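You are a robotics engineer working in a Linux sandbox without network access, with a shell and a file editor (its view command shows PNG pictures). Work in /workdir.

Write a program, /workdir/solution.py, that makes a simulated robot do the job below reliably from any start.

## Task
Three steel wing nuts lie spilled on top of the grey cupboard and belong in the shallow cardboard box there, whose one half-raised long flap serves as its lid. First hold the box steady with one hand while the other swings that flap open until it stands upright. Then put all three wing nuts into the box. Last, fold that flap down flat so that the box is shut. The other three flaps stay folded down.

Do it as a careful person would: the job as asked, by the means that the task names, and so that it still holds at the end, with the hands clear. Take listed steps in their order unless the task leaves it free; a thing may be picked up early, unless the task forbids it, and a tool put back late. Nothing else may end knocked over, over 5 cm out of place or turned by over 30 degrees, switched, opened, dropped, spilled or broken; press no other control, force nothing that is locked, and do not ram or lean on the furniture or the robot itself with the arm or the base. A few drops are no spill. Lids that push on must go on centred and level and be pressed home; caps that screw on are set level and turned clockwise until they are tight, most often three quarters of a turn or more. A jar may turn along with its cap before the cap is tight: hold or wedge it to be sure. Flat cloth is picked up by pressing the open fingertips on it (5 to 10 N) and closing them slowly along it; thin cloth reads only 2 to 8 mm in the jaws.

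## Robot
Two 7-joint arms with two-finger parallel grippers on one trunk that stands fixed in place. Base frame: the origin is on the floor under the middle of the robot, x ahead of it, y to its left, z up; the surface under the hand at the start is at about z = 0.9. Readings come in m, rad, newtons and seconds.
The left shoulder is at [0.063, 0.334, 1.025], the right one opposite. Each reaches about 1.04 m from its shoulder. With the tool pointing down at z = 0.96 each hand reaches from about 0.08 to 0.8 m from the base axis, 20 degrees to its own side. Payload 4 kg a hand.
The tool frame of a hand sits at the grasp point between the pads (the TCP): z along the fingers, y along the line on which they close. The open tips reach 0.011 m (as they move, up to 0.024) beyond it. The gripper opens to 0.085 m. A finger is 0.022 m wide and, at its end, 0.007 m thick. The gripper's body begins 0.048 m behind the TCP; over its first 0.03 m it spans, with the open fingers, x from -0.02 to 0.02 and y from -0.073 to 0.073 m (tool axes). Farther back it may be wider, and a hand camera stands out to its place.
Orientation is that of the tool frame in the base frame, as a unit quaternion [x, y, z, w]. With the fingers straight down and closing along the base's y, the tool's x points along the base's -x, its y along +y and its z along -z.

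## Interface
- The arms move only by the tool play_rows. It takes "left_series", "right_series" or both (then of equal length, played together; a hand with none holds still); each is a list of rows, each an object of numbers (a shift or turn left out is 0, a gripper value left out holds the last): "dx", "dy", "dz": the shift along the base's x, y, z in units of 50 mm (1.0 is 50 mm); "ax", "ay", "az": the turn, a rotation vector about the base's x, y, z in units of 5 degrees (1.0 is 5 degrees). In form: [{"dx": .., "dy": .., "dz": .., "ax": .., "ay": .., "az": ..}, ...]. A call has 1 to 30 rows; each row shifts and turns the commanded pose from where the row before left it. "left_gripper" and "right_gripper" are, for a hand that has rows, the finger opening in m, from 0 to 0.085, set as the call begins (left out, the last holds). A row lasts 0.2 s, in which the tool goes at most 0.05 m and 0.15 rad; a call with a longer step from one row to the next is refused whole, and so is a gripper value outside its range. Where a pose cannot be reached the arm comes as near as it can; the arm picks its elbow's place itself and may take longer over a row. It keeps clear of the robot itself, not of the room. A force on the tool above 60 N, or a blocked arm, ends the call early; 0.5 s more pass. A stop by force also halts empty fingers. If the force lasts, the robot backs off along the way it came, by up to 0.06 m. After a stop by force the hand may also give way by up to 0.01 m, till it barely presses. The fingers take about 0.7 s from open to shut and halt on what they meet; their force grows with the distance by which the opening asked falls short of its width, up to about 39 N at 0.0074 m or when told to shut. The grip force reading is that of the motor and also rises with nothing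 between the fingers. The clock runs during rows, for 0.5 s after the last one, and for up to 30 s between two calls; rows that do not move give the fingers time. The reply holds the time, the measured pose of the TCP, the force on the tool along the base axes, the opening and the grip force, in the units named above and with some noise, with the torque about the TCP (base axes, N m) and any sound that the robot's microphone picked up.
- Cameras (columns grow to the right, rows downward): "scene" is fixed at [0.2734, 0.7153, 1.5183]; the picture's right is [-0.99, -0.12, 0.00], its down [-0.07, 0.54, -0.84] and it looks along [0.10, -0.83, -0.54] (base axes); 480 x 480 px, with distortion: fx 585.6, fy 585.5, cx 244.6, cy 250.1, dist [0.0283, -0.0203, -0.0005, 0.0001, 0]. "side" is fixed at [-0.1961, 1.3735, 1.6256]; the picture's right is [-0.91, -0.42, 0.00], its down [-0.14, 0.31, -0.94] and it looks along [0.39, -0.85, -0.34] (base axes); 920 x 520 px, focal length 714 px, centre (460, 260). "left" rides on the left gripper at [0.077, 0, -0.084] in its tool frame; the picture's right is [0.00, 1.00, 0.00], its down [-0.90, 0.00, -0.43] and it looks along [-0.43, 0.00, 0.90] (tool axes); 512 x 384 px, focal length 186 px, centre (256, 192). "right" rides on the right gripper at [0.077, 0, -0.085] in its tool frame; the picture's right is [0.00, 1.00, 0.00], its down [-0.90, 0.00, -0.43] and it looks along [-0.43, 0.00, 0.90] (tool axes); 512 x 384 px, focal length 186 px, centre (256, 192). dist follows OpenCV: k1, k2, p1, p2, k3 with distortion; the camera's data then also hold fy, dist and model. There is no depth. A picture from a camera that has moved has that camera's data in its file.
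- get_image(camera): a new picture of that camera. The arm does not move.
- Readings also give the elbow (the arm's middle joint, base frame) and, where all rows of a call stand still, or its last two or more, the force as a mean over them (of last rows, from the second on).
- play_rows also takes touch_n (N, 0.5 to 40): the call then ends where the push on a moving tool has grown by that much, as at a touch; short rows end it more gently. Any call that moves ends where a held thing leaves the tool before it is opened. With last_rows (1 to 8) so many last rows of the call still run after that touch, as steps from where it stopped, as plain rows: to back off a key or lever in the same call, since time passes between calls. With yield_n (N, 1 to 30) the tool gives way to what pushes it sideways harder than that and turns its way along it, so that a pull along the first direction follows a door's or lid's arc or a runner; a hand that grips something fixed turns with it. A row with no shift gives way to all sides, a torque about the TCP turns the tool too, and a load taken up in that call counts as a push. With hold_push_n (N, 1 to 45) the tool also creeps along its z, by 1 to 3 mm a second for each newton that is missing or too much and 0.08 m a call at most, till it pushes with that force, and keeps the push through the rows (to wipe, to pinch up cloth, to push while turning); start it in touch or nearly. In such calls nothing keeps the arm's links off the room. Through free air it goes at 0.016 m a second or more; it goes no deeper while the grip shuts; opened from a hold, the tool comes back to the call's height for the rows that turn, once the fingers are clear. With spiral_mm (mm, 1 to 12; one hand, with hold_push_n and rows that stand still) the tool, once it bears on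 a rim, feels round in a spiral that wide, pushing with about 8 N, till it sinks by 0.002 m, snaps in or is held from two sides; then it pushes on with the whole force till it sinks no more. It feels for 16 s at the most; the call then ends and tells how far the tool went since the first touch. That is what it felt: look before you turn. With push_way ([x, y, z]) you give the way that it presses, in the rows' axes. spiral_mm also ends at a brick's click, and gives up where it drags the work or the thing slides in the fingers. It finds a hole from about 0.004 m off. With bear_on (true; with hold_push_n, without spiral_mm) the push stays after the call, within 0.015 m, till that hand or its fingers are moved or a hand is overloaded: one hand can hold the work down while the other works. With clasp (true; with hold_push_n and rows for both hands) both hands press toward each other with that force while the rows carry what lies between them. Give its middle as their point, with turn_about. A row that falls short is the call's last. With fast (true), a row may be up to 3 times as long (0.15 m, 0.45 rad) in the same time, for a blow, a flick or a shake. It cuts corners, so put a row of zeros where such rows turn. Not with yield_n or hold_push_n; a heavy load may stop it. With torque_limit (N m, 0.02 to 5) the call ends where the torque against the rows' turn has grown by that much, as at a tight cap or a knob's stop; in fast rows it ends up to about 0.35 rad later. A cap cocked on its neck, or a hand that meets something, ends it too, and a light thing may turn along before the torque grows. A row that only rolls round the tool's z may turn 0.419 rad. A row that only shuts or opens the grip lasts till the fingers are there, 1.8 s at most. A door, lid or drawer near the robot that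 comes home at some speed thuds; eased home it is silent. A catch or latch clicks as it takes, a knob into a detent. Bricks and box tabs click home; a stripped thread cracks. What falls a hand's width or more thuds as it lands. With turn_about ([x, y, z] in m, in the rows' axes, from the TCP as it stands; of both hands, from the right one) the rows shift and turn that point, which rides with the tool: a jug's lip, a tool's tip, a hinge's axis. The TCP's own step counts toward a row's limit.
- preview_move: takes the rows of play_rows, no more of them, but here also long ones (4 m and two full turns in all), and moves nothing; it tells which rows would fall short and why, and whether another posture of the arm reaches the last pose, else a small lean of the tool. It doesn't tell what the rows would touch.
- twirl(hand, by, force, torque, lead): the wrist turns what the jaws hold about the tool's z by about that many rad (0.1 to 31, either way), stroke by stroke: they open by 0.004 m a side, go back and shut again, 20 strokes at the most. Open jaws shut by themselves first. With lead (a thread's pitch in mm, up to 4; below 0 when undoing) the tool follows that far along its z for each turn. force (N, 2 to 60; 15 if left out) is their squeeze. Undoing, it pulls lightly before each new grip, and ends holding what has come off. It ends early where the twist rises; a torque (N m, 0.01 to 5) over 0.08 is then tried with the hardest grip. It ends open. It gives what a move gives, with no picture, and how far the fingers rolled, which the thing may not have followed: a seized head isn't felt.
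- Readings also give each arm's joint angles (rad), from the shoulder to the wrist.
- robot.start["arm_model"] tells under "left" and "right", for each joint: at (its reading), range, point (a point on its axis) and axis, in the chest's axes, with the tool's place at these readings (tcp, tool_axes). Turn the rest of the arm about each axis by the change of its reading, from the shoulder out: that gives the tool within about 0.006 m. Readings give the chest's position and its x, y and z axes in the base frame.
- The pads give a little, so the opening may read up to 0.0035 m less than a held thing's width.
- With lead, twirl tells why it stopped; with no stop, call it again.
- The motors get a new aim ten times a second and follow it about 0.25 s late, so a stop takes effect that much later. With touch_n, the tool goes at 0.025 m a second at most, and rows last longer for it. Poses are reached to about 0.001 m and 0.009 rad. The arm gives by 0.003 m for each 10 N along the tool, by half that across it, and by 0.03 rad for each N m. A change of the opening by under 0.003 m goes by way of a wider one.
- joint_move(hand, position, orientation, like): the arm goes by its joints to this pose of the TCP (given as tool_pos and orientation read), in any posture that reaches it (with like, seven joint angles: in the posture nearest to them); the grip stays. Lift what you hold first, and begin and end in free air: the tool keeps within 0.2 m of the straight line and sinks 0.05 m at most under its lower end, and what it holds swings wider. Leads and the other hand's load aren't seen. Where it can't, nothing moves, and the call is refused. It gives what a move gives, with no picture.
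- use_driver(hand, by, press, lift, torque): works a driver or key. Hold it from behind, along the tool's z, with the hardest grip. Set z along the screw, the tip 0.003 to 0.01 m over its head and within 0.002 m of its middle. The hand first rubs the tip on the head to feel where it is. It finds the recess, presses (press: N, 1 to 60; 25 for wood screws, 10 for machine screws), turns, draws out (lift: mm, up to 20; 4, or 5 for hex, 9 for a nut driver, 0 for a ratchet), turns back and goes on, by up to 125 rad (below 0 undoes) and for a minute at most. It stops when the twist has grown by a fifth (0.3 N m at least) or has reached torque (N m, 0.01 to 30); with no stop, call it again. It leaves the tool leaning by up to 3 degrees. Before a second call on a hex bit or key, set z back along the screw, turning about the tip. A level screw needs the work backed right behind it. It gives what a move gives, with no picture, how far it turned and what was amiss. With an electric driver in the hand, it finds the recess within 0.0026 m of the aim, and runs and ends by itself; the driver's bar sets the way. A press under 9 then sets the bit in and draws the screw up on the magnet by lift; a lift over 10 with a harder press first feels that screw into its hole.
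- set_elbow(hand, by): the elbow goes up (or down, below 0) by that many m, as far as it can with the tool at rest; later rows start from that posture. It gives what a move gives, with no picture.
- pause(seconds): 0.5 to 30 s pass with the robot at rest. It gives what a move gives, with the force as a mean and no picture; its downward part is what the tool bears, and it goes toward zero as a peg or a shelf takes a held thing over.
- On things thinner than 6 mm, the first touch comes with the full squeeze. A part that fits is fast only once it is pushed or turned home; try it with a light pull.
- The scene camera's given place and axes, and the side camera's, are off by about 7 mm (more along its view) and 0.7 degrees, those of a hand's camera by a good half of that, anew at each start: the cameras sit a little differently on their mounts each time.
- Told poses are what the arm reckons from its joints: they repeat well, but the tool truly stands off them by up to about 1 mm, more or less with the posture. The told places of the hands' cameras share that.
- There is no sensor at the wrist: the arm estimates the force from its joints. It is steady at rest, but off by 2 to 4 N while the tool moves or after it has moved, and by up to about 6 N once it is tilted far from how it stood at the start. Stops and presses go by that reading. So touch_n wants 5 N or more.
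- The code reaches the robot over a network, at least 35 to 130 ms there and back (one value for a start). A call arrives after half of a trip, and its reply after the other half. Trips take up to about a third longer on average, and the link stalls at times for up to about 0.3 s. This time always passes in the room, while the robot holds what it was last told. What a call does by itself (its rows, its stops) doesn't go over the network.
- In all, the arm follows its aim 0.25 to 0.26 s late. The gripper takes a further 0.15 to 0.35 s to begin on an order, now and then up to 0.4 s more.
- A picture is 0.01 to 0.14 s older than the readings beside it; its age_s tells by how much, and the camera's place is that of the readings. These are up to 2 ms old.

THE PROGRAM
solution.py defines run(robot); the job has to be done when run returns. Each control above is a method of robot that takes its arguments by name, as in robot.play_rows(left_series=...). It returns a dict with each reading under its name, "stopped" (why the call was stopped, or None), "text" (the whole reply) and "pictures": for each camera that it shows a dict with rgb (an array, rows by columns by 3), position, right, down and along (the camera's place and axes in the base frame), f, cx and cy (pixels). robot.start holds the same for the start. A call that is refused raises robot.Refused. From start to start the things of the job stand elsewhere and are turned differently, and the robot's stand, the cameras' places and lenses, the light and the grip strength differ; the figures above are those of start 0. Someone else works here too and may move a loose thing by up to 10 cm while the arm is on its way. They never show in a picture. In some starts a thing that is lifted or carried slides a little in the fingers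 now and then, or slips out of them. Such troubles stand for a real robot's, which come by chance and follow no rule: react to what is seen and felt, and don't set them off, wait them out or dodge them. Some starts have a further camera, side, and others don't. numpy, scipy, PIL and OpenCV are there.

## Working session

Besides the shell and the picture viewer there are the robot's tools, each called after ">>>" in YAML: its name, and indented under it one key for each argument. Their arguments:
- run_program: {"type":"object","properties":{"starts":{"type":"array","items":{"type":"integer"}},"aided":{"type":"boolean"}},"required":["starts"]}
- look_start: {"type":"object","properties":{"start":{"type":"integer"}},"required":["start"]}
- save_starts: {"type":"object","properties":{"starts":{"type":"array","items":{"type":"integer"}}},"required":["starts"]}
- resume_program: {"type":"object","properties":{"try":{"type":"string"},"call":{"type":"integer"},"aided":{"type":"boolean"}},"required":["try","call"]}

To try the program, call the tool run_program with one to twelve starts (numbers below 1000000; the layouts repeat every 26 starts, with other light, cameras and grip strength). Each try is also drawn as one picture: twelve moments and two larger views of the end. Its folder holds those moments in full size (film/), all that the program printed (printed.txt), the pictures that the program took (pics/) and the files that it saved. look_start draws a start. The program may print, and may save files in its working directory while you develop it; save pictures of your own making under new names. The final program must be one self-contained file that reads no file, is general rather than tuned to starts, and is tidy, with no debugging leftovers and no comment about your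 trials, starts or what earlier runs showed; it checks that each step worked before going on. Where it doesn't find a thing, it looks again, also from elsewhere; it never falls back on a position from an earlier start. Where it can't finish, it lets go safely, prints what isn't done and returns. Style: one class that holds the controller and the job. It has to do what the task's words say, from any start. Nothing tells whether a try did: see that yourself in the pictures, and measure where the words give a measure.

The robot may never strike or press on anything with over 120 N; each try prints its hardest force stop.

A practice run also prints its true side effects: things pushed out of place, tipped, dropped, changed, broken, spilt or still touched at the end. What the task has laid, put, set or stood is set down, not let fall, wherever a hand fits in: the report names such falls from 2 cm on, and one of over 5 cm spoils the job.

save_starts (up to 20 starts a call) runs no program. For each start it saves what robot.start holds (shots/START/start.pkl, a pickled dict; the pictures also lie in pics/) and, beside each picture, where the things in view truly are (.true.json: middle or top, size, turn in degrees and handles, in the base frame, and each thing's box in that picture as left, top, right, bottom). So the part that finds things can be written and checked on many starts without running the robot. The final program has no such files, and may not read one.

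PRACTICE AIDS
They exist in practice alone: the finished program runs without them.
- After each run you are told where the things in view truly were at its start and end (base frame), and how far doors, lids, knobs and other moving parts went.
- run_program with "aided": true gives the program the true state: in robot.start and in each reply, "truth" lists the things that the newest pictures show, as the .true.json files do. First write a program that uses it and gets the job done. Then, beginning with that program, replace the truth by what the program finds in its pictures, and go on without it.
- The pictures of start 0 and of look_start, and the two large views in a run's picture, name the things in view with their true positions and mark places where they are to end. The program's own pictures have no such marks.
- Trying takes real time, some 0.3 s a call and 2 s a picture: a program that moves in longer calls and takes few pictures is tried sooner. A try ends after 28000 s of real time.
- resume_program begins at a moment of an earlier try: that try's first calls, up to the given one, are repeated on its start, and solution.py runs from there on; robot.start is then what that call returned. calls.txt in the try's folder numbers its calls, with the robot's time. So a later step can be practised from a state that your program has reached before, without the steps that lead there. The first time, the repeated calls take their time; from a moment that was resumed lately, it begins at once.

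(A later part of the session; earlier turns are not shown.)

View /workdir/dev/incidents.png

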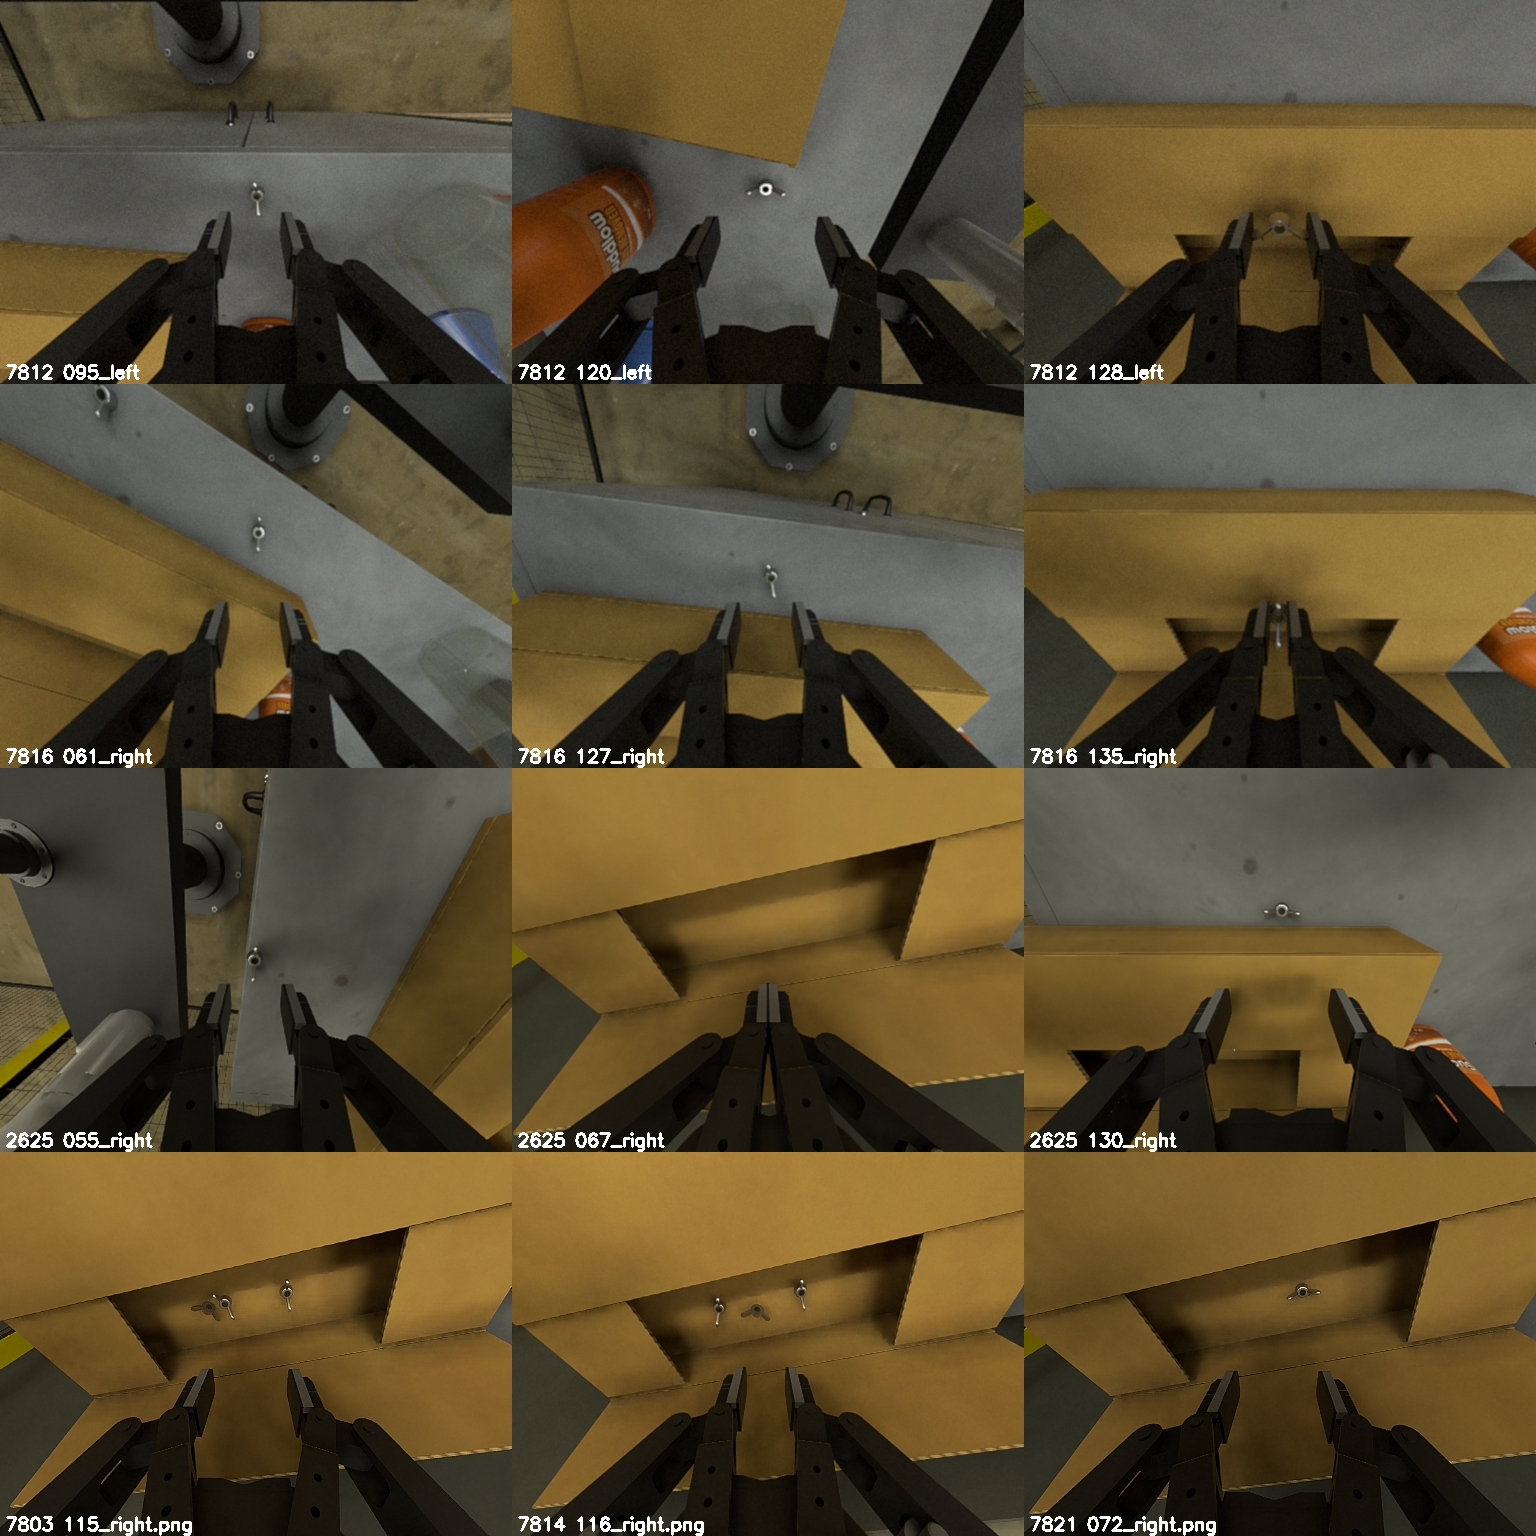

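View /workdir/runs/026_start7816/film.png

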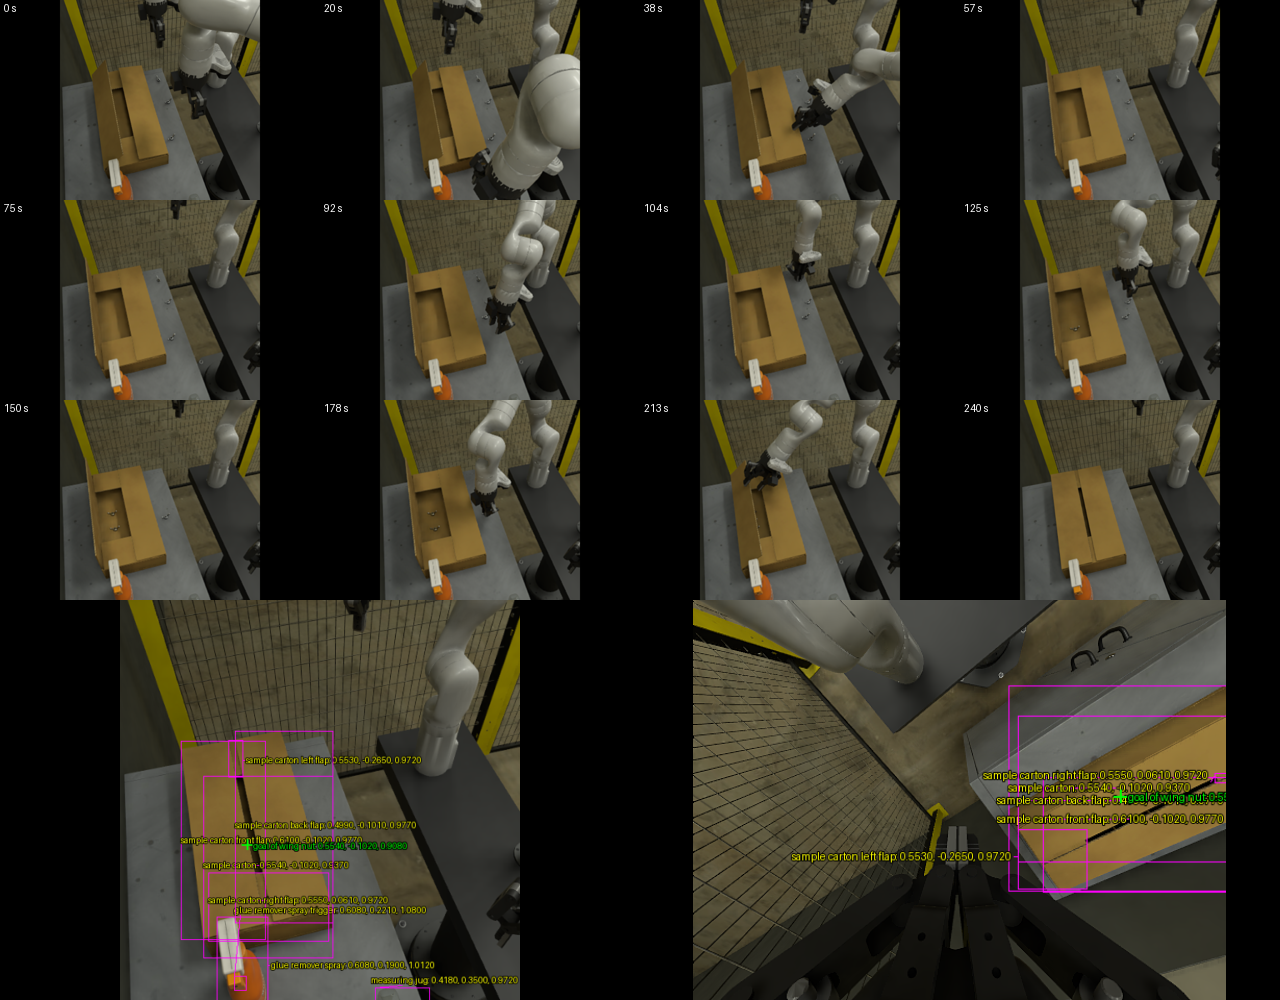

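```bash
cd /workdir && cmp solution.py runs/026_start7821/solution.py && cmp solution.py runs/024_start5201/solution.py && echo "solution.py is the version that was tried"; grep -nE "open\(|truth|pickle|TODO|imwrite" solution.py
```

```text
solution.py is the version that was tried
```

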